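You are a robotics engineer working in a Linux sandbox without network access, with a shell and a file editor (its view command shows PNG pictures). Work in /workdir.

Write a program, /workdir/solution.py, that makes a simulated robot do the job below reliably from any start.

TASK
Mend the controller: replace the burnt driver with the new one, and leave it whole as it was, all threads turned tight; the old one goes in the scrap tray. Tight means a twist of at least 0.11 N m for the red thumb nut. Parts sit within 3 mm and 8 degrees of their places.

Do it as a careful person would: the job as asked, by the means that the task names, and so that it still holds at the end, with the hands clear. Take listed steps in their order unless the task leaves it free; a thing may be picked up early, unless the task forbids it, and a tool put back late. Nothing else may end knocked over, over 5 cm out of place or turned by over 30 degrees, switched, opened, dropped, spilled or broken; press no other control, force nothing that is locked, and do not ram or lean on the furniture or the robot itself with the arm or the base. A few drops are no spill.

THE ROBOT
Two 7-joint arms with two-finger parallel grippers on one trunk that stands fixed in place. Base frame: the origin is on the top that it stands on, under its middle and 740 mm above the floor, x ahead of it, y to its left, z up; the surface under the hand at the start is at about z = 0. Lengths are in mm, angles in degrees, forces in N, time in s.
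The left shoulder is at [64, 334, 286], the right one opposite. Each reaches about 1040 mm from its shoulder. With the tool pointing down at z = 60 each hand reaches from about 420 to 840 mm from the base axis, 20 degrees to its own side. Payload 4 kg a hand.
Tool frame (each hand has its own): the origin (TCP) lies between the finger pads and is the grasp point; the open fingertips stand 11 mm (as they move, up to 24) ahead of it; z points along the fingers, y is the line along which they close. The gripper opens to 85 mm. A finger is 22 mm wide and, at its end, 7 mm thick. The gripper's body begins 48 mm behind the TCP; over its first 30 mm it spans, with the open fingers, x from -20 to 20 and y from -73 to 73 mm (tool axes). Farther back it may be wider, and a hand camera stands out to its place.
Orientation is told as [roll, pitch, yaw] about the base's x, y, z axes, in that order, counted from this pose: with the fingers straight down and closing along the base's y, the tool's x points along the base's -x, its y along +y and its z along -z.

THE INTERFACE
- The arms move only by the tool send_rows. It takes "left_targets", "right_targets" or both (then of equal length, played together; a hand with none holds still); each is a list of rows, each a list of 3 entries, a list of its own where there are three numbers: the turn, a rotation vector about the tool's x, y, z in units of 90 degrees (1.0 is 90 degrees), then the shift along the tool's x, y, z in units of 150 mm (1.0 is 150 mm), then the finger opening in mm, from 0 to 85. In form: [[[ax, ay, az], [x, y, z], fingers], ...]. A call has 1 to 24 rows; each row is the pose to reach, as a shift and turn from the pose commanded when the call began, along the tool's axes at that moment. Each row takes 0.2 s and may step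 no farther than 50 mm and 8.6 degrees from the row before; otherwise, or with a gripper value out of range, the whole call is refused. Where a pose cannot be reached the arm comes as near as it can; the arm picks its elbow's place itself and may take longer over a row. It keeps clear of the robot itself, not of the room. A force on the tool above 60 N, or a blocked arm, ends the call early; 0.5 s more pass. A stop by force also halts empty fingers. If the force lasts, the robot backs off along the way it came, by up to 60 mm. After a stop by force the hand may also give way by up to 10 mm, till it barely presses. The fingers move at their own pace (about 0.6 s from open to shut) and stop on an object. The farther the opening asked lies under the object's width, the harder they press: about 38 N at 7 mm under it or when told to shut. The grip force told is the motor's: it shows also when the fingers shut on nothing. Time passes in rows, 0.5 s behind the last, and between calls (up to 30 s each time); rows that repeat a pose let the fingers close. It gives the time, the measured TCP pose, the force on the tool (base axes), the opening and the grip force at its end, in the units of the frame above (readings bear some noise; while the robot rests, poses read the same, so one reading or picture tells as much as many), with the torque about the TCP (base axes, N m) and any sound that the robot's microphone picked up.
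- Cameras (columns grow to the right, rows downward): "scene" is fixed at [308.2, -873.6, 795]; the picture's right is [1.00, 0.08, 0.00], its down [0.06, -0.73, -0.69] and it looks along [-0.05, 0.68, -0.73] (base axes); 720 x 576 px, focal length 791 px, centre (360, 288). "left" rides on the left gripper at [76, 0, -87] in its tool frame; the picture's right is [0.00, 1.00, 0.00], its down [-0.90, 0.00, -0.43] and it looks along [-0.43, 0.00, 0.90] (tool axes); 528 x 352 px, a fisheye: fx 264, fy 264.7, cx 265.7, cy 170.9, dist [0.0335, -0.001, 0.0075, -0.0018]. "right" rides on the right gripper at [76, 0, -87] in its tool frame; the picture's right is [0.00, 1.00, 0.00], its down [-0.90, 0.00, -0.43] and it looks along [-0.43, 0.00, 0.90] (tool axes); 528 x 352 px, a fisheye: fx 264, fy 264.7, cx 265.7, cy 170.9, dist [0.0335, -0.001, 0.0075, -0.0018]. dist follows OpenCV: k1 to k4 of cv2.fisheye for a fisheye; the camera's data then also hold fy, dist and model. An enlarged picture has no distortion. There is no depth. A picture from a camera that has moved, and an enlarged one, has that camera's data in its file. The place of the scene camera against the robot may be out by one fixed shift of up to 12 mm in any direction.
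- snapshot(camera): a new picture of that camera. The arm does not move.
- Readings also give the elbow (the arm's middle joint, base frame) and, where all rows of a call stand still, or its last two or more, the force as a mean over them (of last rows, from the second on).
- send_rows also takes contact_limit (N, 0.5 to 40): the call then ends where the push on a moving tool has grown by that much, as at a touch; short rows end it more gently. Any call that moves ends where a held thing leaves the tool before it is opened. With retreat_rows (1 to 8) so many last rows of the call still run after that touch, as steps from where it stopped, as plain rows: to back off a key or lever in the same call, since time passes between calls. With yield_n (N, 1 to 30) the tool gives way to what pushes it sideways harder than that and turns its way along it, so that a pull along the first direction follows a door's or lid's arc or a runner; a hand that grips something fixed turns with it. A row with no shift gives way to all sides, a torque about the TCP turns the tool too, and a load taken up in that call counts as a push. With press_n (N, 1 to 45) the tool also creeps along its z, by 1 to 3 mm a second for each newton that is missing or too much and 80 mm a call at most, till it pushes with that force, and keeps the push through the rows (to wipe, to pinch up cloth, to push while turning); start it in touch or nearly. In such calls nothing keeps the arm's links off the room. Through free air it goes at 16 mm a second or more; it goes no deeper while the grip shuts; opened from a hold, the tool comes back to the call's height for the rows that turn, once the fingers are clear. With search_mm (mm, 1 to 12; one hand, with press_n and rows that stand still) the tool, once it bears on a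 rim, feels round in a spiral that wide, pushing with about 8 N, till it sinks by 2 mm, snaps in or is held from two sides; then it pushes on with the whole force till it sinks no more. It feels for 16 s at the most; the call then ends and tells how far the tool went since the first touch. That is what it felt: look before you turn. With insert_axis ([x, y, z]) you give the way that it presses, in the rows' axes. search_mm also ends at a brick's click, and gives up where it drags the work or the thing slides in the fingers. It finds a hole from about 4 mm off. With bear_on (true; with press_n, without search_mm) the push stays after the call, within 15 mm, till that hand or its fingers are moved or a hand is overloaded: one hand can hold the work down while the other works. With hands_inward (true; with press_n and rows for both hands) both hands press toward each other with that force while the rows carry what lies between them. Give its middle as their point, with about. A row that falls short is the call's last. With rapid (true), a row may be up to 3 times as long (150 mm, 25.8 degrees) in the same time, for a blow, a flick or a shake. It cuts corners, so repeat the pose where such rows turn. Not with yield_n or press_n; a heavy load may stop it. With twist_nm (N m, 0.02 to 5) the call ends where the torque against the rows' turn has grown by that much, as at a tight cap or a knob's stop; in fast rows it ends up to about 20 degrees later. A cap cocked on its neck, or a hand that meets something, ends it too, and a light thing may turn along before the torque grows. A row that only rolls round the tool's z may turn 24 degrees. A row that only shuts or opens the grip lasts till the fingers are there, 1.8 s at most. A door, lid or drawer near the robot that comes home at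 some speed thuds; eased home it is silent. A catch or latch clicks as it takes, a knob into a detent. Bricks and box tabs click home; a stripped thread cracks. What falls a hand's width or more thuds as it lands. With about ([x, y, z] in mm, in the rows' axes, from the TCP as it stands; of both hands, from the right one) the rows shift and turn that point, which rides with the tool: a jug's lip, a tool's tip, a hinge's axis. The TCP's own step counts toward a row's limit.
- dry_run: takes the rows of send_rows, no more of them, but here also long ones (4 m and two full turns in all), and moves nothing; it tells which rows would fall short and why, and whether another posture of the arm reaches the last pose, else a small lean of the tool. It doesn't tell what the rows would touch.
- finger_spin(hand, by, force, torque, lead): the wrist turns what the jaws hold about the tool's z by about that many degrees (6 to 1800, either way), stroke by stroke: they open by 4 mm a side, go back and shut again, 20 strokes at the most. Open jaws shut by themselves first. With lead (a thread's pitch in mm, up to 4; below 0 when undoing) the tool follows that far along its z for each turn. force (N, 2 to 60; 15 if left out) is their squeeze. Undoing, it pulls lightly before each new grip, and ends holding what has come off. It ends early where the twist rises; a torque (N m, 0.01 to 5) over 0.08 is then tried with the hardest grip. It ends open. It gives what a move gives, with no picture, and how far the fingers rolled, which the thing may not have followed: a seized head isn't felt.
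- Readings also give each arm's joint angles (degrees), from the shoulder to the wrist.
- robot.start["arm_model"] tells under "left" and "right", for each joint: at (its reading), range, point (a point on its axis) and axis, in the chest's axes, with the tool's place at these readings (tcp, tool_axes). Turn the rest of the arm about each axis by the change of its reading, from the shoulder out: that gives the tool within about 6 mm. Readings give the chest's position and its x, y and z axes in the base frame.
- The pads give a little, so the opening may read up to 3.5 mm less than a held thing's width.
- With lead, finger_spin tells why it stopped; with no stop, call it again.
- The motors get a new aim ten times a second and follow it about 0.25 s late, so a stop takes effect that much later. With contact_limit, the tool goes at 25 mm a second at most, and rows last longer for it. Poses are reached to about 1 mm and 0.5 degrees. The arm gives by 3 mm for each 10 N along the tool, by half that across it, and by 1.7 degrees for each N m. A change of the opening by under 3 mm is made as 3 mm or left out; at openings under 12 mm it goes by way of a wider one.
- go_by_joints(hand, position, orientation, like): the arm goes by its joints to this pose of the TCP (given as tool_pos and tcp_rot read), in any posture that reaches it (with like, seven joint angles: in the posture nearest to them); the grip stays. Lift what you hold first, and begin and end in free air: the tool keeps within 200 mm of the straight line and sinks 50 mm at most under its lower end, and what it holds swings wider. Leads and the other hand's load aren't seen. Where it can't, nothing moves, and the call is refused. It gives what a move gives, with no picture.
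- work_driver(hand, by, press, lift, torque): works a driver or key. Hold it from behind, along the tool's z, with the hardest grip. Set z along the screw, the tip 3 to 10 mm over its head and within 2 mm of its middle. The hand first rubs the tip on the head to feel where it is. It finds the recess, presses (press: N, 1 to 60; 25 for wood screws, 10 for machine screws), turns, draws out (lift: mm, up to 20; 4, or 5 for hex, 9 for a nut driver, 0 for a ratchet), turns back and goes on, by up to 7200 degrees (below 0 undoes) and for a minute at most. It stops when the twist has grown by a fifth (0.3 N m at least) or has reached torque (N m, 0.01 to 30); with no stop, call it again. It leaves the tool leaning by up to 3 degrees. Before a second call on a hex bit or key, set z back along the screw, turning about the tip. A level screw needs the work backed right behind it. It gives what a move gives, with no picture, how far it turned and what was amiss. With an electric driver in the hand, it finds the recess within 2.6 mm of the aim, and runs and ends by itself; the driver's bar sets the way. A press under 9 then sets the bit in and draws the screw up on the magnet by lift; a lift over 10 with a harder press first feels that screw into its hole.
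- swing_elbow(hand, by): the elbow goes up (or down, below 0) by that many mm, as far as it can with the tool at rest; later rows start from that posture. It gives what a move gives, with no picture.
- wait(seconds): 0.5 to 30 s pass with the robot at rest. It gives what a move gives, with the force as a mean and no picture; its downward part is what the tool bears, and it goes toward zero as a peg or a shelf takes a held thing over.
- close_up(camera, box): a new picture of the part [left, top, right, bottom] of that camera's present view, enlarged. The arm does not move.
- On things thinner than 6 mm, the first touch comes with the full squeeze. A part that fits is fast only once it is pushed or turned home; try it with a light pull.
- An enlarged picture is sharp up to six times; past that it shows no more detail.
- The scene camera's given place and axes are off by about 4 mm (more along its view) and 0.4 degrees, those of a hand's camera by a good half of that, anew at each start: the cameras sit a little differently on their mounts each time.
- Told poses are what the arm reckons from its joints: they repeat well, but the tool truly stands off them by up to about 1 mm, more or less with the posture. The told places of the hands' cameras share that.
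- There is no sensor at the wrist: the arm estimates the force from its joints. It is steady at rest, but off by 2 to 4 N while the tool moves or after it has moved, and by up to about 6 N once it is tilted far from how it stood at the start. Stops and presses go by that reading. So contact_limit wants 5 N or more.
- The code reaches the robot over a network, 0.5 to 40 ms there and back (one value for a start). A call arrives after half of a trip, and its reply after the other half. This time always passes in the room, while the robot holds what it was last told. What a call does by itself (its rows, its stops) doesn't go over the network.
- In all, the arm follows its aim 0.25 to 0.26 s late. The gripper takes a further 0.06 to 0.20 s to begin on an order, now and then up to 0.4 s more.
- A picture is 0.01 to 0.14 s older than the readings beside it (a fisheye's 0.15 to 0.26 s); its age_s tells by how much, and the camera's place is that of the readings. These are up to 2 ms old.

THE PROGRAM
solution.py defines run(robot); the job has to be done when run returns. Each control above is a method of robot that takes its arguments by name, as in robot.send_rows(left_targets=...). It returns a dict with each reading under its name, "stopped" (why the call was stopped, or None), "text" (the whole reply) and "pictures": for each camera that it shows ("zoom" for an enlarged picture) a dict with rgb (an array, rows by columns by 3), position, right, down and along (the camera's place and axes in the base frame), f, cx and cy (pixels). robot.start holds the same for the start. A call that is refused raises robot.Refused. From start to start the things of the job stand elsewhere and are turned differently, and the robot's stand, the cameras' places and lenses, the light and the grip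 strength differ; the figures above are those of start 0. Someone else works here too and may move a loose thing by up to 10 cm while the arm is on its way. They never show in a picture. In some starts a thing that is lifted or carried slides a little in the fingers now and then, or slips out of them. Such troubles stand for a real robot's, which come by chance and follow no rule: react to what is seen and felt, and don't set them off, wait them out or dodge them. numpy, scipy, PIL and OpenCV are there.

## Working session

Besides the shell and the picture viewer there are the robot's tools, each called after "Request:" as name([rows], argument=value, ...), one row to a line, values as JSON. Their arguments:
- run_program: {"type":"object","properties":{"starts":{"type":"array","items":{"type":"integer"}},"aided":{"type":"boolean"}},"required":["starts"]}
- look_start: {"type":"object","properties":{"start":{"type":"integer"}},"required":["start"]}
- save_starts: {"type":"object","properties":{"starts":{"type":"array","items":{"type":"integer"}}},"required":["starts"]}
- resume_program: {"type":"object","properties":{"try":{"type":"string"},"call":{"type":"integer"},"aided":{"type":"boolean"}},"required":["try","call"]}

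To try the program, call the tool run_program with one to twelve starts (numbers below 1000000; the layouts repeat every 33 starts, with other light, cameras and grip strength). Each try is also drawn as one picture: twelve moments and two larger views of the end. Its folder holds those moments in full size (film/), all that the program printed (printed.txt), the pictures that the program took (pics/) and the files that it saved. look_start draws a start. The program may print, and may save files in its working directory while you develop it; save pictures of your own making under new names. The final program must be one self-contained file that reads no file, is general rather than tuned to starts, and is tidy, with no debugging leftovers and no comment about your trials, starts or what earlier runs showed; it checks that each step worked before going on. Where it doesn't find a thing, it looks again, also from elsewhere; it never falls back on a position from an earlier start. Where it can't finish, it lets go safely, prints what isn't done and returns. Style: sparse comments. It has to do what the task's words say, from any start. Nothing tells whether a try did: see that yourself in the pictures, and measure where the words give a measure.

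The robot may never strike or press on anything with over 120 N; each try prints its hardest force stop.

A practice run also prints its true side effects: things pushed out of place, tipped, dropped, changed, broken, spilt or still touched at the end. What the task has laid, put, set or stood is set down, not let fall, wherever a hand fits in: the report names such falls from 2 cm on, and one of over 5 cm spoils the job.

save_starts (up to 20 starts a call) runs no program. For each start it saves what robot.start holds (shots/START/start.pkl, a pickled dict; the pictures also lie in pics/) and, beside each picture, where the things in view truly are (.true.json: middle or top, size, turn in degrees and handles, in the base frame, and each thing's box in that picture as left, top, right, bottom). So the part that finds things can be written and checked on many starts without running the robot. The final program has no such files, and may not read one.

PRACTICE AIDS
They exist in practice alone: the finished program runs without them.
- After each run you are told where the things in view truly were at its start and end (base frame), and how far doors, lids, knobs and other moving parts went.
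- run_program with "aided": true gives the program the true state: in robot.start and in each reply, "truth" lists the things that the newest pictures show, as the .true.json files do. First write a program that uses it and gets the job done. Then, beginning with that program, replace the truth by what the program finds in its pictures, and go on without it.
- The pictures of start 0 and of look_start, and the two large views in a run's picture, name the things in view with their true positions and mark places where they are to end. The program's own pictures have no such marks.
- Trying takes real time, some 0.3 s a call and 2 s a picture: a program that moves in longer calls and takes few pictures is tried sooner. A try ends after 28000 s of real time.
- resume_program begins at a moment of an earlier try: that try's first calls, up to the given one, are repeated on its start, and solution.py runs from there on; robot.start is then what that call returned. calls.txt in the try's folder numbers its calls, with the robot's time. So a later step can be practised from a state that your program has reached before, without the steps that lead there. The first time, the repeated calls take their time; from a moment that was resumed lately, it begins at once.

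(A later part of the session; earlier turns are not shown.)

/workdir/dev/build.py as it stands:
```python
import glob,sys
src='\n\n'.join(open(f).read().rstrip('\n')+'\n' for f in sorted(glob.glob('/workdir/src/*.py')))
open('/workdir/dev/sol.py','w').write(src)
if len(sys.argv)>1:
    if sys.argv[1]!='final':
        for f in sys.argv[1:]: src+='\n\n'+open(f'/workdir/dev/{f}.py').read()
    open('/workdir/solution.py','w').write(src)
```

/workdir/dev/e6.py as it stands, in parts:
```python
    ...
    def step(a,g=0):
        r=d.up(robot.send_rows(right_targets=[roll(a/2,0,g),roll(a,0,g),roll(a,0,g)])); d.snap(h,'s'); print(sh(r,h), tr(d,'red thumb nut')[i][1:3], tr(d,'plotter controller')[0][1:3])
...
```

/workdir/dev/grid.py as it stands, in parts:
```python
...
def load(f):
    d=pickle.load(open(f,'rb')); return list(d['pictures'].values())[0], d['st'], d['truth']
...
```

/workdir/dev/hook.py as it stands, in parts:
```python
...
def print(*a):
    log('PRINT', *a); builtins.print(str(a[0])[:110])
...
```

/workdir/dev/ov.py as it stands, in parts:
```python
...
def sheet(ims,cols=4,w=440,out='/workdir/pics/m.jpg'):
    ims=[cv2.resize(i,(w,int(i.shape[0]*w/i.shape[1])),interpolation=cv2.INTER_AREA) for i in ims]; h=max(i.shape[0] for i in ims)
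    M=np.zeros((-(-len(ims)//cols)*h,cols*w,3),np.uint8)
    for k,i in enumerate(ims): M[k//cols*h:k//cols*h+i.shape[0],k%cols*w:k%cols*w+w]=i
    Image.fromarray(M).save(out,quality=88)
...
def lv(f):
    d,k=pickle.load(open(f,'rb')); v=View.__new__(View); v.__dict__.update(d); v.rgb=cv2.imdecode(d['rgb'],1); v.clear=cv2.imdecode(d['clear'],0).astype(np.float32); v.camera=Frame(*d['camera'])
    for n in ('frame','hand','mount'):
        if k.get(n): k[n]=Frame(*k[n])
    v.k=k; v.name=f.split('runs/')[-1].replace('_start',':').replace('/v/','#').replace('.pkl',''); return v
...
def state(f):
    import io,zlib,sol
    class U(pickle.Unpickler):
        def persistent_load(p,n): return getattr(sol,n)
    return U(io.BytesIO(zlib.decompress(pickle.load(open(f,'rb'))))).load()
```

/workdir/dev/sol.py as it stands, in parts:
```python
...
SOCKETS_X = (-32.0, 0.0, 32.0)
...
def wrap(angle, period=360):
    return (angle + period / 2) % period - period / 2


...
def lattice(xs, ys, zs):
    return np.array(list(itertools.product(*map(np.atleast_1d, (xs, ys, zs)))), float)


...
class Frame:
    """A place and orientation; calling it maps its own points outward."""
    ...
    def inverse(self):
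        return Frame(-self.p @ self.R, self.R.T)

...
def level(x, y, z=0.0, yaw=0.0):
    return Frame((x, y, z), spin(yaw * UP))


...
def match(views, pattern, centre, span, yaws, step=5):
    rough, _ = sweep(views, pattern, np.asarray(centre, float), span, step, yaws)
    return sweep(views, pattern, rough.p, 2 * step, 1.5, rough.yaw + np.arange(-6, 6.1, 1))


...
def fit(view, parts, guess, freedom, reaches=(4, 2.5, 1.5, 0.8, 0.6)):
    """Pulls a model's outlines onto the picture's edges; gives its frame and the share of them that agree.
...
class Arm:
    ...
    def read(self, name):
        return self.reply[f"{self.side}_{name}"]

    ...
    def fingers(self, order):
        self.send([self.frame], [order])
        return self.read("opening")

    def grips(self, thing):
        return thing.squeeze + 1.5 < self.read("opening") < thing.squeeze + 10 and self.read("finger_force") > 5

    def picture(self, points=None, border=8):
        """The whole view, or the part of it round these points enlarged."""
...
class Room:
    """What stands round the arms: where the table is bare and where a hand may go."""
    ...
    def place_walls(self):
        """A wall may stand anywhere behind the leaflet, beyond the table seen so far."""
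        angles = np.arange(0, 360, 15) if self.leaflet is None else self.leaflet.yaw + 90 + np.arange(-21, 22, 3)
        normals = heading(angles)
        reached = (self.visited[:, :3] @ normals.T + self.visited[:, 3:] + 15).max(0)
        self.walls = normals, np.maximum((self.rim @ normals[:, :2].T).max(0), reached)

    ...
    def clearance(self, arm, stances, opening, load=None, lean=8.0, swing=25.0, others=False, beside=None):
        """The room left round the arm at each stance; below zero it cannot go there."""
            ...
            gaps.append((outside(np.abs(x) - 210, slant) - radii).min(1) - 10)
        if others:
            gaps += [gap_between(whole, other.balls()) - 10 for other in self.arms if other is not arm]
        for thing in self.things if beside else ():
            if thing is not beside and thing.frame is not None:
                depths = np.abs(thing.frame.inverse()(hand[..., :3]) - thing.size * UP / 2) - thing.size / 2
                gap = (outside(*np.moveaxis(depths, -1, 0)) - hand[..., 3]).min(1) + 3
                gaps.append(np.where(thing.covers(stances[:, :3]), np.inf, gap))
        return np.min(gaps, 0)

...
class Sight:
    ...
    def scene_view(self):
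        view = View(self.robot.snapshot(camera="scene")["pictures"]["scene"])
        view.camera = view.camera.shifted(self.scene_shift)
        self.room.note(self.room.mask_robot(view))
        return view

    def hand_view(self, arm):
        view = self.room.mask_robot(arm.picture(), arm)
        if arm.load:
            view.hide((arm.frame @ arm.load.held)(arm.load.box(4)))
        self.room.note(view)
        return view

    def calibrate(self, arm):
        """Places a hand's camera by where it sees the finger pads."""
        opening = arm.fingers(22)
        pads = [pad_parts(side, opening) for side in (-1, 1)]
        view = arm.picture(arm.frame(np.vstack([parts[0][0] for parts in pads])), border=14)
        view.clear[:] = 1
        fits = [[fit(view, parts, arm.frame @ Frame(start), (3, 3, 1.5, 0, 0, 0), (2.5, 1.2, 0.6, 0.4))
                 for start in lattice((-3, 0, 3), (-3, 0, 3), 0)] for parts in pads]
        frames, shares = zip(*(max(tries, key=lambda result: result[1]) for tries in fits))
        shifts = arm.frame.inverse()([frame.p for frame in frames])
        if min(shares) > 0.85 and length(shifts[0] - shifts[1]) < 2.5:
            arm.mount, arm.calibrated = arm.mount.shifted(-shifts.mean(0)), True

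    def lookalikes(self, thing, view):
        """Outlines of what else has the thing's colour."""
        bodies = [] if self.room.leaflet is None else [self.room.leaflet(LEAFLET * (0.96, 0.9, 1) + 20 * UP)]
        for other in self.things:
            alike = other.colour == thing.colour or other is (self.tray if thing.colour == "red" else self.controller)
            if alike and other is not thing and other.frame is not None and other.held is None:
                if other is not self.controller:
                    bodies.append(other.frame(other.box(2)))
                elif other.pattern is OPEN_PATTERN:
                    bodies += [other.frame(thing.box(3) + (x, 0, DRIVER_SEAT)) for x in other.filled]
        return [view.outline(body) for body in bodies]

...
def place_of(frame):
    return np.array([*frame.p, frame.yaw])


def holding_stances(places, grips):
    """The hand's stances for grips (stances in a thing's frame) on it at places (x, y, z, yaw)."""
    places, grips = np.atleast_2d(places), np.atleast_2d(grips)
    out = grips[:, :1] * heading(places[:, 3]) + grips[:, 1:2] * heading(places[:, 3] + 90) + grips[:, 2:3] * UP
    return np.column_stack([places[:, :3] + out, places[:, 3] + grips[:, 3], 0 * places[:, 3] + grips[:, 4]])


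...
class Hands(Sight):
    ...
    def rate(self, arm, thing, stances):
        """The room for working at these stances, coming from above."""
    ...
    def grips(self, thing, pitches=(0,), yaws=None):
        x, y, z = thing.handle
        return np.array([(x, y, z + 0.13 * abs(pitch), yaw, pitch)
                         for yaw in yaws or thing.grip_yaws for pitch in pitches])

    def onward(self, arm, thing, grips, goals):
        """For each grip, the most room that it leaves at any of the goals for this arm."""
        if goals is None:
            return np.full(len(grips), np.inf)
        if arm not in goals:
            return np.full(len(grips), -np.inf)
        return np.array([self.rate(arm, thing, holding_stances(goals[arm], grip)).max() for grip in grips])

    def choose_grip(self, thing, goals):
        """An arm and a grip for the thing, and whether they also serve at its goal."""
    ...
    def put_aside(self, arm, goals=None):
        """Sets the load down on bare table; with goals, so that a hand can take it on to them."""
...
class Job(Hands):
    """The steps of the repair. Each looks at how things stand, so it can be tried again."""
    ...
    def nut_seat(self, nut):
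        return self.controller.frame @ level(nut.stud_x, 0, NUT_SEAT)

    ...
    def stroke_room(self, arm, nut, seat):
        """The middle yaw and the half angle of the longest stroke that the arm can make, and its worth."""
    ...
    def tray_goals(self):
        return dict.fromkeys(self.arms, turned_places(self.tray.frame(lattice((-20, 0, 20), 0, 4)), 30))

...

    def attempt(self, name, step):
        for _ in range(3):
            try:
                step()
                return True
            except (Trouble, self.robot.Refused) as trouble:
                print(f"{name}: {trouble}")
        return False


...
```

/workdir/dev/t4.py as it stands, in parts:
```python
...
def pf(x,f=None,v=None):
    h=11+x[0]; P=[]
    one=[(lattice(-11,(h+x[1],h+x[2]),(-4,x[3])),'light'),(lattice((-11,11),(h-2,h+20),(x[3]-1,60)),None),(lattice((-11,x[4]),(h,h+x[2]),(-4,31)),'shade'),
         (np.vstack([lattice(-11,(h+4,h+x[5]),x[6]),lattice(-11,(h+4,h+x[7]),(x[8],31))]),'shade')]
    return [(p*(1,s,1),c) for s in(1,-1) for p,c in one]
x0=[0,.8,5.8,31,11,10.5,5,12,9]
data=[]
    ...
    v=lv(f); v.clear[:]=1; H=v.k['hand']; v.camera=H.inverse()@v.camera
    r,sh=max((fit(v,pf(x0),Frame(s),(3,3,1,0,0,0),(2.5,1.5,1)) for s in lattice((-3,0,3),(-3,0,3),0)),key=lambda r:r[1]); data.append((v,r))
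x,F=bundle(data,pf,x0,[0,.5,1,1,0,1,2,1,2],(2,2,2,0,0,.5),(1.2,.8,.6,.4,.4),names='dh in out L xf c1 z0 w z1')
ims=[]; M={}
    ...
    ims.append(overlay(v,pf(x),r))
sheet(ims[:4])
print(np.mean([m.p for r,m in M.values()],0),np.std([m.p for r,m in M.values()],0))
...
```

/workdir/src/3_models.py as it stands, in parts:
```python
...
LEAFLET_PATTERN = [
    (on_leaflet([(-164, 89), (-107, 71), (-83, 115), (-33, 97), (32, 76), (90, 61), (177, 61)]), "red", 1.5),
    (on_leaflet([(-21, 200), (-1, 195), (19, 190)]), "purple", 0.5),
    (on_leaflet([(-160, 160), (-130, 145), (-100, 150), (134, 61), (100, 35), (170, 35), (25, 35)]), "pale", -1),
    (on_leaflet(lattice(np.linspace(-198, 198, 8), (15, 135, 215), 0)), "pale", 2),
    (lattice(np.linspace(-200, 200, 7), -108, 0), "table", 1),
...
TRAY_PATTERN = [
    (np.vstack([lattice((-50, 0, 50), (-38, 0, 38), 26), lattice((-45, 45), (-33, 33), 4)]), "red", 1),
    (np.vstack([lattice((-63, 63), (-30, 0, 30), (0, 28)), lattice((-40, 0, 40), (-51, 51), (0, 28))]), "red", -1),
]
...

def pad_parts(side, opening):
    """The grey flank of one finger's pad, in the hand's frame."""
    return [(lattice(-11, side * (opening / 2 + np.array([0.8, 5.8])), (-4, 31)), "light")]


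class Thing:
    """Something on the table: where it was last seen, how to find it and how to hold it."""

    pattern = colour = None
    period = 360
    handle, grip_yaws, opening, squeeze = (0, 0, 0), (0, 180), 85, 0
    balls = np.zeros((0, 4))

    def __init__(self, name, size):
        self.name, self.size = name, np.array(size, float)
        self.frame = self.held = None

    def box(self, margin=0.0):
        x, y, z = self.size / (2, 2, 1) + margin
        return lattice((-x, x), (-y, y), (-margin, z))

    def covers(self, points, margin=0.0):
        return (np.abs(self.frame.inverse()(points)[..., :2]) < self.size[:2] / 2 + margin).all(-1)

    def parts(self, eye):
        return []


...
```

View /workdir/pics/m.jpg

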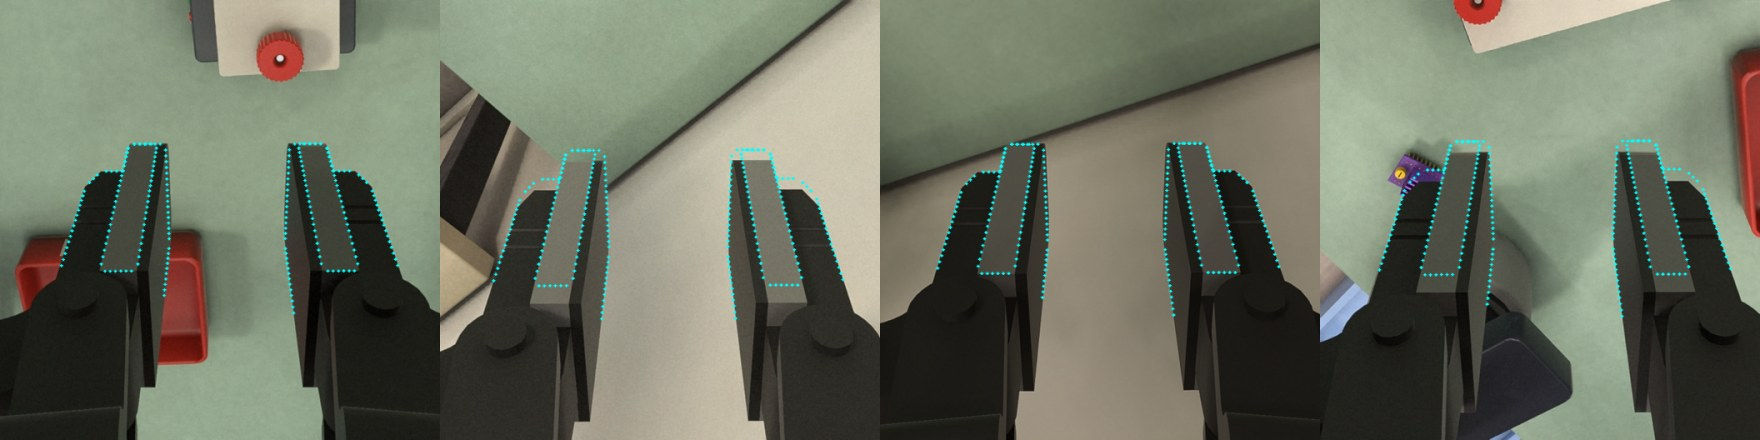

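```bash
cd /workdir && python3 - <<'E'
s=open('dev/t4.py').read()
s=s.replace("h=11+x[0]","h=v.k['opening']/2+x[0]").replace("pf(x0)","pf(x0,0,v)").replace("pf(x)","pf(x,0,v)").replace("x0=[0,.8,5.8,31,11,10.5,5,12,9]","x0=[0,1.5,6.5,31.3,11,10.2,4.9,12,9.4]").replace("(3,3,1,0,0,0),(2.5,1.5,1)","(3,3,.05,0,0,0),(2.5,1.5,1)")
s=s.replace("[0,.5,1,1,0,1,2,1,2],(2,2,2,0,0,.5)","[.5,.5,1,2,0,1,2,1,2],(2,2,.3,0,0,.5)").replace("sheet(ims[:4])","sheet(ims[:4])")
open('dev/t4.py','w').write(s)
E
python3 dev/t4.py
```

```text
dh=0.19(0.01) in=1.53(0.02) out=6.64(0.02) L=30.08(0.07) xf=11.00(0.00) c1=10.24(0.13) z0=5.05(0.09) w=12.14(0.02) z1=9.79(0.34) | med res 0.040 p80 0.118
016:13#0013_cal22 left 22.0 [-75.91  -1.19 106.46] -0.08 0.9
016:13#0017_cal22 right 22.3 [-76.26   0.11 103.96] 0.22 0.65
016:14#0016_cal22 left 22.0 [-75.22  -1.09 105.44] 0.21 0.89
016:14#0020_cal22 right 22.4 [-75.26  -1.06 104.84] 0.02 0.62
016:19#0011_cal22 left 22.4 [-76.73   0.48 105.38] -0.15 0.72
016:19#0015_cal22 right 21.4 [-76.55   0.45 103.86] -0.06 0.91
016:27#0014_cal22 left 22.0 [-75.76   1.48 106.26] 0.11 0.69
016:27#0018_cal22 right 22.0 [-77.7   -1.1  108.38] -0.0 0.88
016:32#0012_cal22 left 21.6 [-73.3    1.47 104.14] 0.26 0.7
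016:32#0016_cal22 right 22.4 [-77.59  -0.19 106.02] -0.02 0.89
016:32#0020_cal22 left 22.4 [-73.23   1.43 103.88] 0.22 0.69
016:32#0024_cal22 right 21.6 [-77.23  -0.07 105.6 ] 0.07 0.87
016:32#0028_cal22 left 22.0 [-73.23   1.46 104.  ] 0.24 0.69
016:32#0032_cal22 right 22.4 [-77.55  -0.17 105.99] -0.01 0.9
016:7#0018_cal22 left 22.4 [-75.76  -0.95 106.76] 0.08 0.89
016:7#0022_cal22 right 22.4 [-78.55  -3.2  107.88] -0.3 0.81
015:25#0007_cal right 22.4 [-74.35  -0.52 104.93] 0.14 0.68
015:25#0012_cal right 22.4 [-74.31  -0.48 105.57] 0.17 0.65
015:25#0017_cal right 22.4 [-74.33  -0.53 105.41] 0.13 0.65
015:25#0117_cal right 21.6 [-74.47  -0.49 105.79] 0.14 0.65
[-76.07  -0.41 105.77] [1.36 1.21 1.36]
016:13#0023_thumb yaw -115 [272.82 177.89] [272.47 179.26] [272.46 179.24  55.95]
016:13#0027_thumb yaw  155 [272.22 179.02] [273.73 179.18] [273.37 179.37  55.37]
016:13#0030_thumb yaw -115 [272.12 176.78] [271.91 178.3 ] [271.99 178.49  56.32]
016:13#0033_thumb yaw  -25 [273.33 179.5 ] [271.89 179.37] [271.46 179.52  56.73]
016:14#0023_thumb yaw -116 [258.12 123.64] [256.31 124.06] [256.52 124.48  56.85]
016:14#0027_thumb yaw  154 [255.01 121.79] [255.55 123.51] [256.15 123.26  57.01]
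016:14#0030_thumb yaw -116 [258.71 125.05] [256.88 125.59] [256.98 125.79  56.38]
016:14#0033_thumb yaw  -26 [255.86 125.88] [255.39 124.1 ] [255.1  124.25  56.54]
016:19#0021_thumb yaw -111 [243.16 224.15] [244.71 223.74] [243.93 222.22  51.89]
016:19#0023_thumb yaw -111 [244.49 223.81] [246.09 223.52] [245.39 221.86  52.05]
016:19#0027_thumb yaw  159 [246.94 224.65] [247.07 222.98] [246.04 223.36  54.09]
016:19#0030_thumb yaw -111 [244.55 225.25] [246.19 225.25] [245.67 223.93  53.38]
016:19#0033_thumb yaw  -21 [243.89 222.54] [243.78 224.35] [244.94 223.79  53.88]
016:27#0020_thumb yaw  135 [274.02 130.71] [273.49 129.98] [273.68 129.77  56.55]
016:27#0023_thumb yaw   44 [273.76 128.5 ] [272.97 129.06] [272.82 128.92  56.33]
016:27#0026_thumb yaw  135 [274.12 129.55] [273.59 128.8 ] [273.63 128.75  56.11]
016:27#0029_thumb yaw -135 [272.35 129.75] [273.14 129.24] [273.52 129.61  56.89]
016:7#0025_thumb yaw   98 [ 145.81 -146.11] [ 147.06 -146.33] [ 146.86 -145.02   52.81]
016:7#0028_thumb yaw    8 [ 144.67 -144.97] [ 144.4  -146.14] [ 146.42 -145.83   51.69]
016:7#0031_thumb yaw   98 [ 146.85 -148.17] [ 148.09 -148.48] [ 147.85 -146.65   51.93]
016:7#0034_thumb yaw -172 [ 149.01 -146.69] [ 149.32 -145.52] [ 147.54 -145.75   52.06]
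```

```bash
cd /workdir && cat > dev/t5.py <<'E'
from ov import *
exec(open('dev/t4.py').read().split('data=[]')[0])
x=[.19,1.53,6.64,30.1,11,10.24,5.05,12.14,9.8]
for f in sorted(glob.glob('runs/016_*/v/*cal22*'))[:8]:
    v=lv(f); v.clear[:]=1; H=v.k['hand']; v.camera=H.inverse()@v.camera
    rs=[fit(v,pf(x,0,v),Frame(s),(3,3,3,0,0,0),(2.5,1.5,1,.6)) for s in lattice((-8,-6,-3,0,3,6,8),(0,),0)]
    r,sh=max(rs,key=lambda r:r[1])
    print(v.name,v.focal,v.centre,v.size,v.camera.p,v.camera.R[:,2],r.p,round(sh,2),[round(a[1],2) for a in rs])
E
python3 dev/t5.py
```

```text
016:13#0013_cal22 [847.6 847.6] [266.4  98.7] [528 528] [-76.    -0.05 106.57] [ 0.43  0.   -0.9 ] [-0.09  1.04  0.1 ] 0.9 [0.57, 0.9, 0.9, 0.9, 0.9, 0.9, 0.84]
016:13#0017_cal22 [846.3 846.3] [273.6  94.9] [528 528] [-76.4   0.7 106.2] [ 0.43  0.   -0.9 ] [-0.12  0.88  5.86] 0.86 [0.8, 0.85, 0.86, 0.85, 0.85, 0.86, 0.86]
016:14#0016_cal22 [847.6 847.6] [262.8  98.7] [528 528] [-75.75  -0.45 106.33] [ 0.43  0.   -0.9 ] [-0.54  0.9   0.95] 0.9 [0.68, 0.68, 0.9, 0.9, 0.9, 0.9, 0.9]
016:14#0020_cal22 [852.1 852.1] [271.9  92.4] [528 528] [-76.7    0.72 106.6 ] [ 0.43 -0.   -0.9 ] [-1.49  1.8   5.66] 0.83 [0.16, 0.24, 0.63, 0.83, 0.83, 0.83, 0.82]
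016:19#0011_cal22 [843.7 843.7] [260.8 106.5] [528 528] [-75.1   -0.48 106.3 ] [ 0.43  0.   -0.9 ] [ 1.64 -1.14  3.92] 0.88 [0.2, 0.32, 0.42, 0.88, 0.88, 0.88, 0.88]
016:19#0015_cal22 [851.5 851.5] [257.1  88.9] [528 528] [-77.1  -1.  106. ] [ 0.43  0.   -0.9 ] [-0.55 -1.54  2.14] 0.91 [0.17, 0.9, 0.91, 0.91, 0.91, 0.91, 0.91]
016:27#0014_cal22 [848.2 848.2] [270.2 102. ] [528 528] [-75.75   0.4  106.53] [ 0.43  0.   -0.9 ] [ 0.02 -0.93  3.74] 0.91 [0.67, 0.68, 0.69, 0.91, 0.91, 0.91, 0.91]
016:27#0018_cal22 [850.2 850.2] [270.  109.1] [528 528] [-75.    0.3 106.7] [ 0.43  0.   -0.9 ] [ 2.67  1.39 -1.66] 0.88 [0.29, 0.21, 0.88, 0.88, 0.88, 0.88, 0.88]
```

```bash
cd /workdir && sed -i 's/(3,3,.05,0,0,0),(2.5,1.5,1)/(3,3,4,0,0,0),(2.5,1.5,1)/; s/(2,2,.3,0,0,.5)/(2,2,3,.3,.3,.5)/; s/x0=\[0,1.5,6.5,31.3/x0=[0.2,1.5,6.6,31/; s/print(v.name,v.k\[.side.\],v.k\[.opening.\],m.p,round(r.yaw,2),round(sh,2))/print(v.name[4:11],m.p,round(sh,2),end=" | ")/' dev/t4.py && python3 dev/t4.py
```

```text
dh=0.14(0.04) in=1.77(0.02) out=6.94(0.04) L=30.68(0.15) xf=11.00(0.00) c1=10.62(0.09) z0=5.23(0.07) w=12.52(0.06) z1=9.98(0.19) | med res 0.034 p80 0.119
13#0013 [-76.83  -0.86 108.1 ] 0.9 | 13#0017 [-77.53  -0.08 101.21] 0.85 | 14#0016 [-76.46  -1.16 106.65] 0.89 | 14#0020 [-76.29  -0.95 102.31] 0.83 | 19#0011 [-77.64   0.49 103.89] 0.88 | 19#0015 [-76.89   0.31 105.89] 0.91 | 27#0014 [-76.55   1.5  104.37] 0.91 | 27#0018 [-78.52  -1.22 110.1 ] 0.88 | 32#0012 [-74.11   1.61 100.99] 0.86 | 32#0016 [-78.38   0.09 107.76] 0.89 | 32#0020 [-73.95   1.59 100.85] 0.85 | 32#0024 [-77.85   0.13 107.47] 0.87 | 32#0028 [-73.98   1.64 100.88] 0.86 | 32#0032 [-78.33   0.11 107.72] 0.9 | 7#0018_ [-76.7   -1.02 108.33] 0.88 | 7#0022_ [-79.68  -2.72 109.53] 0.79 | 25#0007 [-75.13  -0.61 103.43] 0.86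 | 25#0012 [-75.1   -0.39 103.43] 0.86 | 25#0017 [-75.14  -0.54 103.41] 0.9 | 25#0117 [-75.33  -0.5  103.64] 0.88 | [-76.98  -0.34 105.59] [1.39 1.14 2.98]
016:13#0023_thumb yaw -115 [272.82 177.89] [273.39 180.96] [272.85 179.87  53.65]
016:13#0027_thumb yaw  155 [272.22 179.02] [275.64 178.21] [274.08 178.97  53.04]
016:13#0030_thumb yaw -115 [272.12 176.78] [272.94 180.33] [272.39 179.19  53.97]
016:13#0033_thumb yaw  -25 [273.33 179.5 ] [269.82 180.32] [270.74 179.93  54.41]
016:14#0023_thumb yaw -116 [258.12 123.64] [257.21 125.96] [256.86 125.23  54.55]
016:14#0027_thumb yaw  154 [255.01 121.79] [257.66 122.6 ] [256.93 122.9   54.69]
016:14#0030_thumb yaw -116 [258.71 125.05] [257.85 127.56] [257.34 126.55  54.02]
016:14#0033_thumb yaw  -26 [255.86 125.88] [253.41 125.08] [254.32 124.61  54.21]
016:19#0021_thumb yaw -111 [243.16 224.15] [245.05 224.43] [244.5  223.33  53.33]
016:19#0023_thumb yaw -111 [244.49 223.81] [246.41 224.14] [245.95 222.95  53.44]
016:19#0027_thumb yaw  159 [246.94 224.65] [247.29 222.78] [247.03 222.9   55.53]
016:19#0030_thumb yaw -111 [244.55 225.25] [246.4  225.58] [246.13 224.92  54.8 ]
016:19#0033_thumb yaw  -21 [243.89 222.54] [243.56 224.43] [244.   224.22  55.23]
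016:27#0020_thumb yaw  135 [274.02 130.71] [274.82 128.52] [274.33 129.02  54.65]
016:27#0023_thumb yaw   44 [273.76 128.5 ] [271.42 127.62] [272.1  128.27  54.44]
016:27#0026_thumb yaw  135 [274.12 129.55] [275.01 127.3 ] [274.28 128.04  54.2 ]
016:27#0029_thumb yaw -135 [272.35 129.75] [274.69 130.7 ] [274.24 130.27  54.99]
016:7#0025_thumb yaw   98 [ 145.81 -146.11] [ 147.07 -146.66] [ 146.94 -145.83   54.29]
016:7#0028_thumb yaw    8 [ 144.67 -144.97] [ 144.23 -146.14] [ 145.6  -145.93   53.2 ]
016:7#0031_thumb yaw   98 [ 146.85 -148.17] [ 148.14 -148.72] [ 147.95 -147.47   53.44]
016:7#0034_thumb yaw -172 [ 149.01 -146.69] [ 149.59 -145.48] [ 148.36 -145.66   53.57]
```

```bash
cd /workdir && sed -i 's/(2,2,3,.3,.3,.5)/(2,2,3,0,0,.5)/; s/\[.5,.5,1,2,0,1,2,1,2\]/[.5,.5,1,2,2,1,2,1,2]/' dev/t4.py && cat >> dev/t4.py <<'E'
    globals().setdefault('A',{}).setdefault(v.name.split('#')[0],[]).append((H,a.p,b.p))
for k,L in A.items():
    i=[(a,b) for a in L for b in L if abs(wrap(a[0].yaw-b[0].yaw))>170][0]
    print('BIAS',k,i[0][0].R.T@(i[0][1]-i[1][1])/2,i[0][0].R.T@(i[0][2]-i[1][2])/2,round((i[0][2][2]+i[1][2][2])/2,1))
E
python3 dev/t4.py | sed 's/^13#.*|//' | grep -v thumb
```

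```text
dh=-0.16(0.05) in=1.90(0.02) out=7.02(0.04) L=30.19(0.16) xf=8.35(0.17) c1=10.65(0.09) z0=5.06(0.07) w=12.52(0.06) z1=9.72(0.19) | med res 0.030 p80 0.068
 [-76.16  -0.41 104.14] [1.35 1.28 2.93]
BIAS 016:13 [-2.94 -0.44 -0.  ] [-1.1  -0.34 -0.69] 52.4
BIAS 016:14 [-2.24  0.17  0.  ] [-0.82  0.22  0.24] 53.1
BIAS 016:19 [-1.9   0.06 -0.  ] [-0.63  0.    0.11] 53.8
BIAS 016:27 [-2.05  0.02 -0.  ] [-0.66 -0.02 -0.28] 53.4
BIAS 016:7 [-2.5   0.06  0.  ] [-0.67  0.05 -0.19] 52.1
```

```bash
cd /workdir && python3 - <<'E'
p='/workdir/src/3_models.py'; s=open(p).read()
a=s.index('def pad_parts'); b=s.index('class Thing')
s=s[:a]+'''def finger_parts(opening):
    """Both fingertips as the hand's camera sees them, in the hand's frame."""
    parts = [(lattice(-10.25, (1.75, 6.85), (-1.2, 33)), "light"),
             (lattice((-10.25, 12), (-2, 20), (32, 60)), None),
             (lattice((-10.25, 9.1), (-0.15, 6.85), (-1.2, 34)), "shade"),
             (np.vstack([lattice(-10.25, (4, 10.5), 7.85), lattice(-10.25, (4, 12.35), (12.5, 34))]), "shade")]
    return [((points + (0, opening / 2, 0)) * (1, side, 1), colour) for side in (-1, 1) for points, colour in parts]


'''+s[b:]
open(p,'w').write(s)
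p='/workdir/src/6_sight.py'; s=open(p).read()
a=s.index('        opening = arm.fingers(22)'); b=s.index('    def lookalikes')
s=s[:a]+'''        parts = finger_parts(arm.fingers(22))
        view = arm.picture(arm.frame(lattice(-11, (-23, 23), (-4, 31))), border=14)
        view.clear[:] = 1
        fits = [fit(view, parts, arm.frame @ Frame(start), (3, 3, 4, 0, 0, 0), (2.5, 1.5, 1, 0.6, 0.4))
                for start in lattice((-2.5, 2.5), (-3, 0, 3), 0)]
        frame, share = max(fits, key=lambda result: result[1])
        if share > 0.75:
            arm.mount, arm.calibrated = frame.inverse() @ view.camera, True

'''+s[b:]
open(p,'w').write(s)
p='/workdir/src/8_job.py'; s=open(p).read()
s=s.replace('''            try:
                step()
''','''            try:
                self.free_hands()
                step()
''')
s=s.replace('''    def attempt(self''','''    def free_hands(self):
        for arm in self.arms:
            if arm.load:
                self.put_aside(arm)

    def attempt(self''')
open(p,'w').write(s)
E
python3 dev/build.py hook
cat > dev/t6.py <<'E'
from ov import *
import sol
J=state(glob.glob('runs/016_start32/state_8.pkl')[0])
src=open('dev/sol.py').read()
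import inspect,textwrap
exec(textwrap.dedent(inspect.getsource(Room.clearance)).replace('return np.min(gaps, 0)','return np.array(gaps)'),sol.__dict__)
n=J.nuts[1]; a=J.arms[1]; print(n.frame.p)
st=np.array([(*n.frame.p[:2],62.5,y,0) for y in range(-240,60,40)])
print(np.round(sol.clearance(J.room,a,st,29)))
print(J.room.walls[1], J.stroke_room(a,n,n.frame))
E
python3 dev/t6.py
```

```text
[122.79 235.46  56.  ]
[[ 64.  64.  64.  64.  64.  64.  64.  64.]
 [ 39. 119. 199. 279. 293. 213. 133.  53.]
 [169. 169. 169. 169. 169. 169. 169. 169.]
 [-17.  -1.  -3.  -8. -32. -37. -15.  -5.]
 [120. 120. 120. 120. 120. 120. 120. 120.]
 [387. 387. 387. 387. 387. 387. 387. 387.]
 [212. 200. 193. 215. 211. 215. 220. 219.]]
[720.93 704.48 686.1  665.84 643.76 668.41 706.49 742.64 776.75 808.73 838.49 865.95 891.05 913.69 933.84] (np.float64(263.654379536589), 0, -inf)
```

```bash
cd /workdir && cat > dev/t7.py <<'E'
from ov import *
import json,time
class Rb:
    def __init__(s,n): s.start=pickle.load(open(f'shots/{n}/start.pkl','rb'))
    def snapshot(s,camera): return s.start
def mk(s):
    T={}
    for f in glob.glob(f'shots/{s}/pics/*.true.json'):
        for t in json.load(open(f))['things']:
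            if 'centre' in t: T[t['name']]=level(*t['centre'][:2],0,t['yaw'])
    J=Job(Rb(s)); vs=[J.hand_view(a) for a in J.arms]+[J.scene_view()]
    J.room.leaflet=T.get('leaflet') or match(vs,LEAFLET_PATTERN,(150,0,0),700,range(0,360,4),8)[0]; J.room.place_walls()
    J.controller.frame=T['plotter controller']; J.spare.frame=T['driver']; J.tray.frame=T.get('scrap tray') or match(vs,TRAY_PATTERN,(150,0,0),700,range(0,180,8))[0]
    return J
if __name__=='__main__':
  for s in range(33):
    if s in (6,20): continue
    J=mk(s); o=f'{s:2d} '
    for n in J.nuts:
        r=[J.stroke_room(a,n,J.nut_seat(n)) for a in J.arms]; o+='N '+'/'.join(f'{x[1]:2.0f}' for x in r)+' '
    def best(t,f): return '/'.join('%4.0f'%max(-99,J.rate(a,t,holding_stances(place_of(f),J.grips(t))).max()) for a in J.arms)
    o+='H'+best(J.hood,J.controller.frame@J.hood_seat)+' S'+' '.join(best(J.burnt,J.controller.frame@level(x,0,23)) for x in SOCKETS_X)+' D'+best(J.spare,J.spare.frame)
    o+=' T'+'/'.join('%4.0f'%max(-99,J.onward(a,J.burnt,J.grips(J.burnt),J.tray_goals()).max()) for a in J.arms)
    try: a,g,_=J.choose_grip(J.spare,None); o+=f' {a.side[0]} {g[3:]}'
    except Trouble: o+=' NOGRIP'
    print(o)
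E
python3 dev/t7.py
```

```text
 0 N 68/ 0 N 68/68 H  20/  -1 S  20/ -32   20/   3   20/  20 D -61/  20 T  20/  20 r [0. 0.]
 1 N  0/ 0 N 68/68 H  14/ -60 S -15/ -99   14/ -58   20/ -14 D -39/  20 T  20/  20 r [180.   0.]
 2 N 68/ 0 N 68/68 H  20/ -54 S  20/ -99   20/ -54   20/ -10 D  20/  20 T  20/  20 r [180.   0.]
 3 N 68/ 0 N 68/ 0 H  20/ -70 S  20/ -45   20/ -65   20/ -77 D  20/  -7 T -62/  20 l [0. 0.]
 4 N 68/68 N 68/68 H -12/  20 S  -0/  20   -6/  20   -5/  20 D  11/  11 T  20/  20 r [0. 0.]
 5 N 68/68 N 68/68 H  20/  20 S  20/  20   20/  20   20/  20 D  20/  20 T  20/  20 l [0. 0.]
 7 N 68/ 0 N 68/68 H  20/  20 S  20/   9   20/  20   20/  20 D   9/   9 T -16/  20 l [180.   0.]
 8 N 68/68 N 68/68 H  20/  20 S  20/  20   20/  20    8/   8 D -17/  20 T -48/  20 r [0. 0.]
 9 N 68/ 0 N 68/68 H  20/  12 S  20/ -16   20/  16   20/  20 D  10/ -99 T -43/  20 l [180.   0.]
10 N 68/68 N 68/68 H  20/  20 S  20/  20   20/  20   20/  20 D -27/ -99 T -23/  20 l [ 90. -18.]
11 N 68/68 N 68/ 0 H  20/ -30 S  20/ -15   20/ -25   20/ -27 D  20/  20 T  -0/  20 r [180.   0.]
12 N 68/ 0 N 68/ 0 H  20/ -59 S  20/ -40   20/ -54   20/ -60 D  20/   9 T -59/  20 l [0. 0.]
13 N  0/68 N 68/68 H   9/  20 S  -8/  20   14/  20   20/  20 D -99/  -6 T  20/  20 r [270. -15.]
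14 N  0/68 N 68/68 H  20/  20 S -12/  20   20/  20   20/  20 D -16/ -16 T  20/  20 r [90. -9.]
15 N 68/68 N 68/68 H  20/  20 S  20/  20   20/  20   20/  20 D  16/ -99 T -75/  20 l [0. 0.]
16 N 68/ 0 N 68/68 H  20/ -39 S  20/ -62   20/ -34   20/  -2 D -17/ -99 T -42/  20 l [270.   6.]
17 N 68/ 0 N 68/ 0 H  20/ -79 S  20/ -71   20/ -73   20/ -67 D -90/ -60 T  20/  20 r [  0. -12.]
18 N 68/68 N 68/68 H  20/  20 S  20/  20   20/  20   20/  20 D -99/  20 T  20/ -99 r [180.   0.]
19 N 68/68 N  0/68 H -25/  20 S -11/  20  -20/  20  -21/  20 D  20/   8 T  20/  20 l [180.   0.]
21 N 68/ 0 N  0/68 H  20/ -46 S  20/ -89   20/ -46   13/  -3 D -99/   4 T  19/  20 r [180.   0.]
22 N 68/ 0 N 68/ 0 H  20/ -61 S  20/ -30   20/ -56   20/ -75 D  13/ -72 T  20/  20 l [0. 0.]
23 N 68/68 N 68/ 0 H  20/ -59 S  20/ -23   20/ -55   20/ -82 D  20/  20 T -58/  20 r [180.   0.]
24 N 68/68 N 68/68 H  20/  20 S  20/  20   20/  20   20/  20 D -99/  20 T  20/ -47 r [0. 0.]
25 N 68/68 N 68/68 H  19/  20 S  20/  20   20/  20   19/  20 D  20/  20 T  -9/  20 r [0. 0.]
26 N 68/68 N  0/68 H   9/  20 S  20/  20   12/  20  -30/  20 D -49/ -33 T -99/ -65 l [180.  12.]
27 N  0/68 N 68/68 H  20/  20 S -17/  20   20/  20   20/  20 D  20/  20 T  20/  20 r [0. 0.]
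28 N 68/68 N 45/68 H  20/  20 S  16/  16   20/  20   20/  20 D  -4/  20 T  20/  20 r [180.   0.]
29 N 68/68 N 68/ 0 H  20/  15 S  20/  20   20/  18   20/ -22 D -99/  20 T  20/  20 r [0. 0.]
30 N 45/68 N 68/68 H  20/  20 S  20/  20   20/  20   20/  20 D  12/ -99 T  20/  20 l [180.   0.]
31 N 68/ 0 N 68/68 H  20/ -63 S  20/ -99   20/ -63   20/ -20 D   2/  20 T  -5/  20 r [180.   0.]
32 N  0/ 0 N  0/68 H -83/  13 S -99/ -10  -79/  15  -40/  20 D  20/  20 T  20/  20 l [180.   0.]
```

Request:
run_program(starts=[25,27], aided=true)

```text
start 25: the program ran to its end; ended at 335 s after 173 calls; force stops 0; side effects: none; picture: runs/017_start25/film.png
truly, at the start (base frame, mm): plotter controller middle [250.0, 198.0, 33.0], turned -135.0 degrees; fan hood middle [250.0, 198.0, 36.0], turned -135.0 degrees; driver middle [254.0, 32.0, 11.0], turned -14.0 degrees; red thumb nut middle [289.0, 238.0, 63.0], turned -135.0 degrees; red thumb nut middle [211.0, 158.0, 63.0], turned -135.0 degrees; scrap tray top [79.0, 130.0, 4.0], turned -33.0 degrees; leaflet middle [521.0, 45.0, 133.0], turned -90.0 degrees; spares holder middle [95.0, -65.0, 6.0], turned -90.0 degrees; scrap tray middle [79.0, 130.0, 14.0], turned -33.0 degrees
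truly, at the end (base frame, mm): plotter controller middle [252.0, 195.0, 33.0], turned -134.0 degrees; fan hood middle [250.0, 194.0, 51.0], turned -134.0 degrees; driver middle [254.0, 32.0, 11.0], turned -14.0 degrees; red thumb nut middle [222.0, 342.0, 7.0], turned 17.0 degrees; red thumb nut middle [330.0, 109.0, 7.0], turned -28.0 degrees; scrap tray top [79.0, 130.0, 4.0], turned -33.0 degrees; leaflet middle [521.0, 45.0, 133.0], turned -90.0 degrees
take off the hood: the hood slipped out
find the burnt driver: the controller is nowhere to be seen
find the burnt driver: the controller is nowhere to be seen
find the burnt driver: the controller is nowhere to be seen
Not done: find the burnt driver; put the burnt driver in the scrap tray; fit the new driver; put the hood back

start 27: the program ran to its end; ended at 418 s after 241 calls; force stops 0; side effects: none; picture: runs/017_start27/film.png
truly, at the start (base frame, mm): plotter controller middle [234.0, 170.0, 33.0], turned -47.0 degrees; fan hood middle [235.0, 170.0, 36.0], turned -47.0 degrees; driver middle [140.0, 35.0, 11.0], turned -15.0 degrees; red thumb nut middle [196.0, 211.0, 63.0], turned -47.0 degrees; red thumb nut middle [273.0, 129.0, 63.0], turned -47.0 degrees; scrap tray top [225.0, -75.0, 4.0], turned -90.0 degrees; leaflet middle [481.0, 131.0, 133.0], turned -80.0 degrees; scrap tray middle [225.0, -75.0, 14.0], turned -90.0 degrees; spares holder middle [95.0, -65.0, 6.0], turned -90.0 degrees
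truly, at the end (base frame, mm): plotter controller middle [234.0, 169.0, 33.0], turned -47.0 degrees; fan hood middle [234.0, 169.0, 36.0], turned -47.0 degrees; driver middle [234.0, 169.0, 33.0], turned -47.0 degrees; red thumb nut middle [330.0, 54.0, 7.0], turned 61.0 degrees; red thumb nut middle [169.0, 74.0, 7.0], turned -156.0 degrees; burnt driver middle [224.0, -51.0, 15.0], turned -60.0 degrees; scrap tray top [225.0, -75.0, 4.0], turned -90.0 degrees; spares holder middle [95.0, -65.0, 6.0], turned -90.0 degrees; scrap tray middle [225.0, -75.0, 14.0], turned -90.0 degrees; leaflet middle [481.0, 131.0, 133.0], turned -80.0 degrees
fit the new driver: the new driver does not go in
tighten the second thumb nut: a thumb nut does not go over its stud
tighten the second thumb nut: row 1 steps farther than a row can; nothing moved
tighten the second thumb nut: a thumb nut does not go over its stud
Not done: tighten the second thumb nut; tighten the first thumb nut; take the hands away
```

```bash
cd /workdir && ls && ls runs | tail -20 && wc -l src/*
```

```text
dev
pics
runs
shots
solution.py
src
start0
009_start25
010_start27
011_start13
011_start15
011_start22
011_start25
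011_start27
011_start9
012_start25
013_start25
014_start25
015_start25
016_start13
016_start14
016_start19
016_start27
016_start32
016_start7
017_start25
017_start27
   97 src/1_basics.py
  219 src/2_views.py
  142 src/3_models.py
  175 src/4_arm.py
  163 src/5_room.py
  100 src/6_sight.py
  268 src/7_hands.py
  346 src/8_job.py
 1510 total
```

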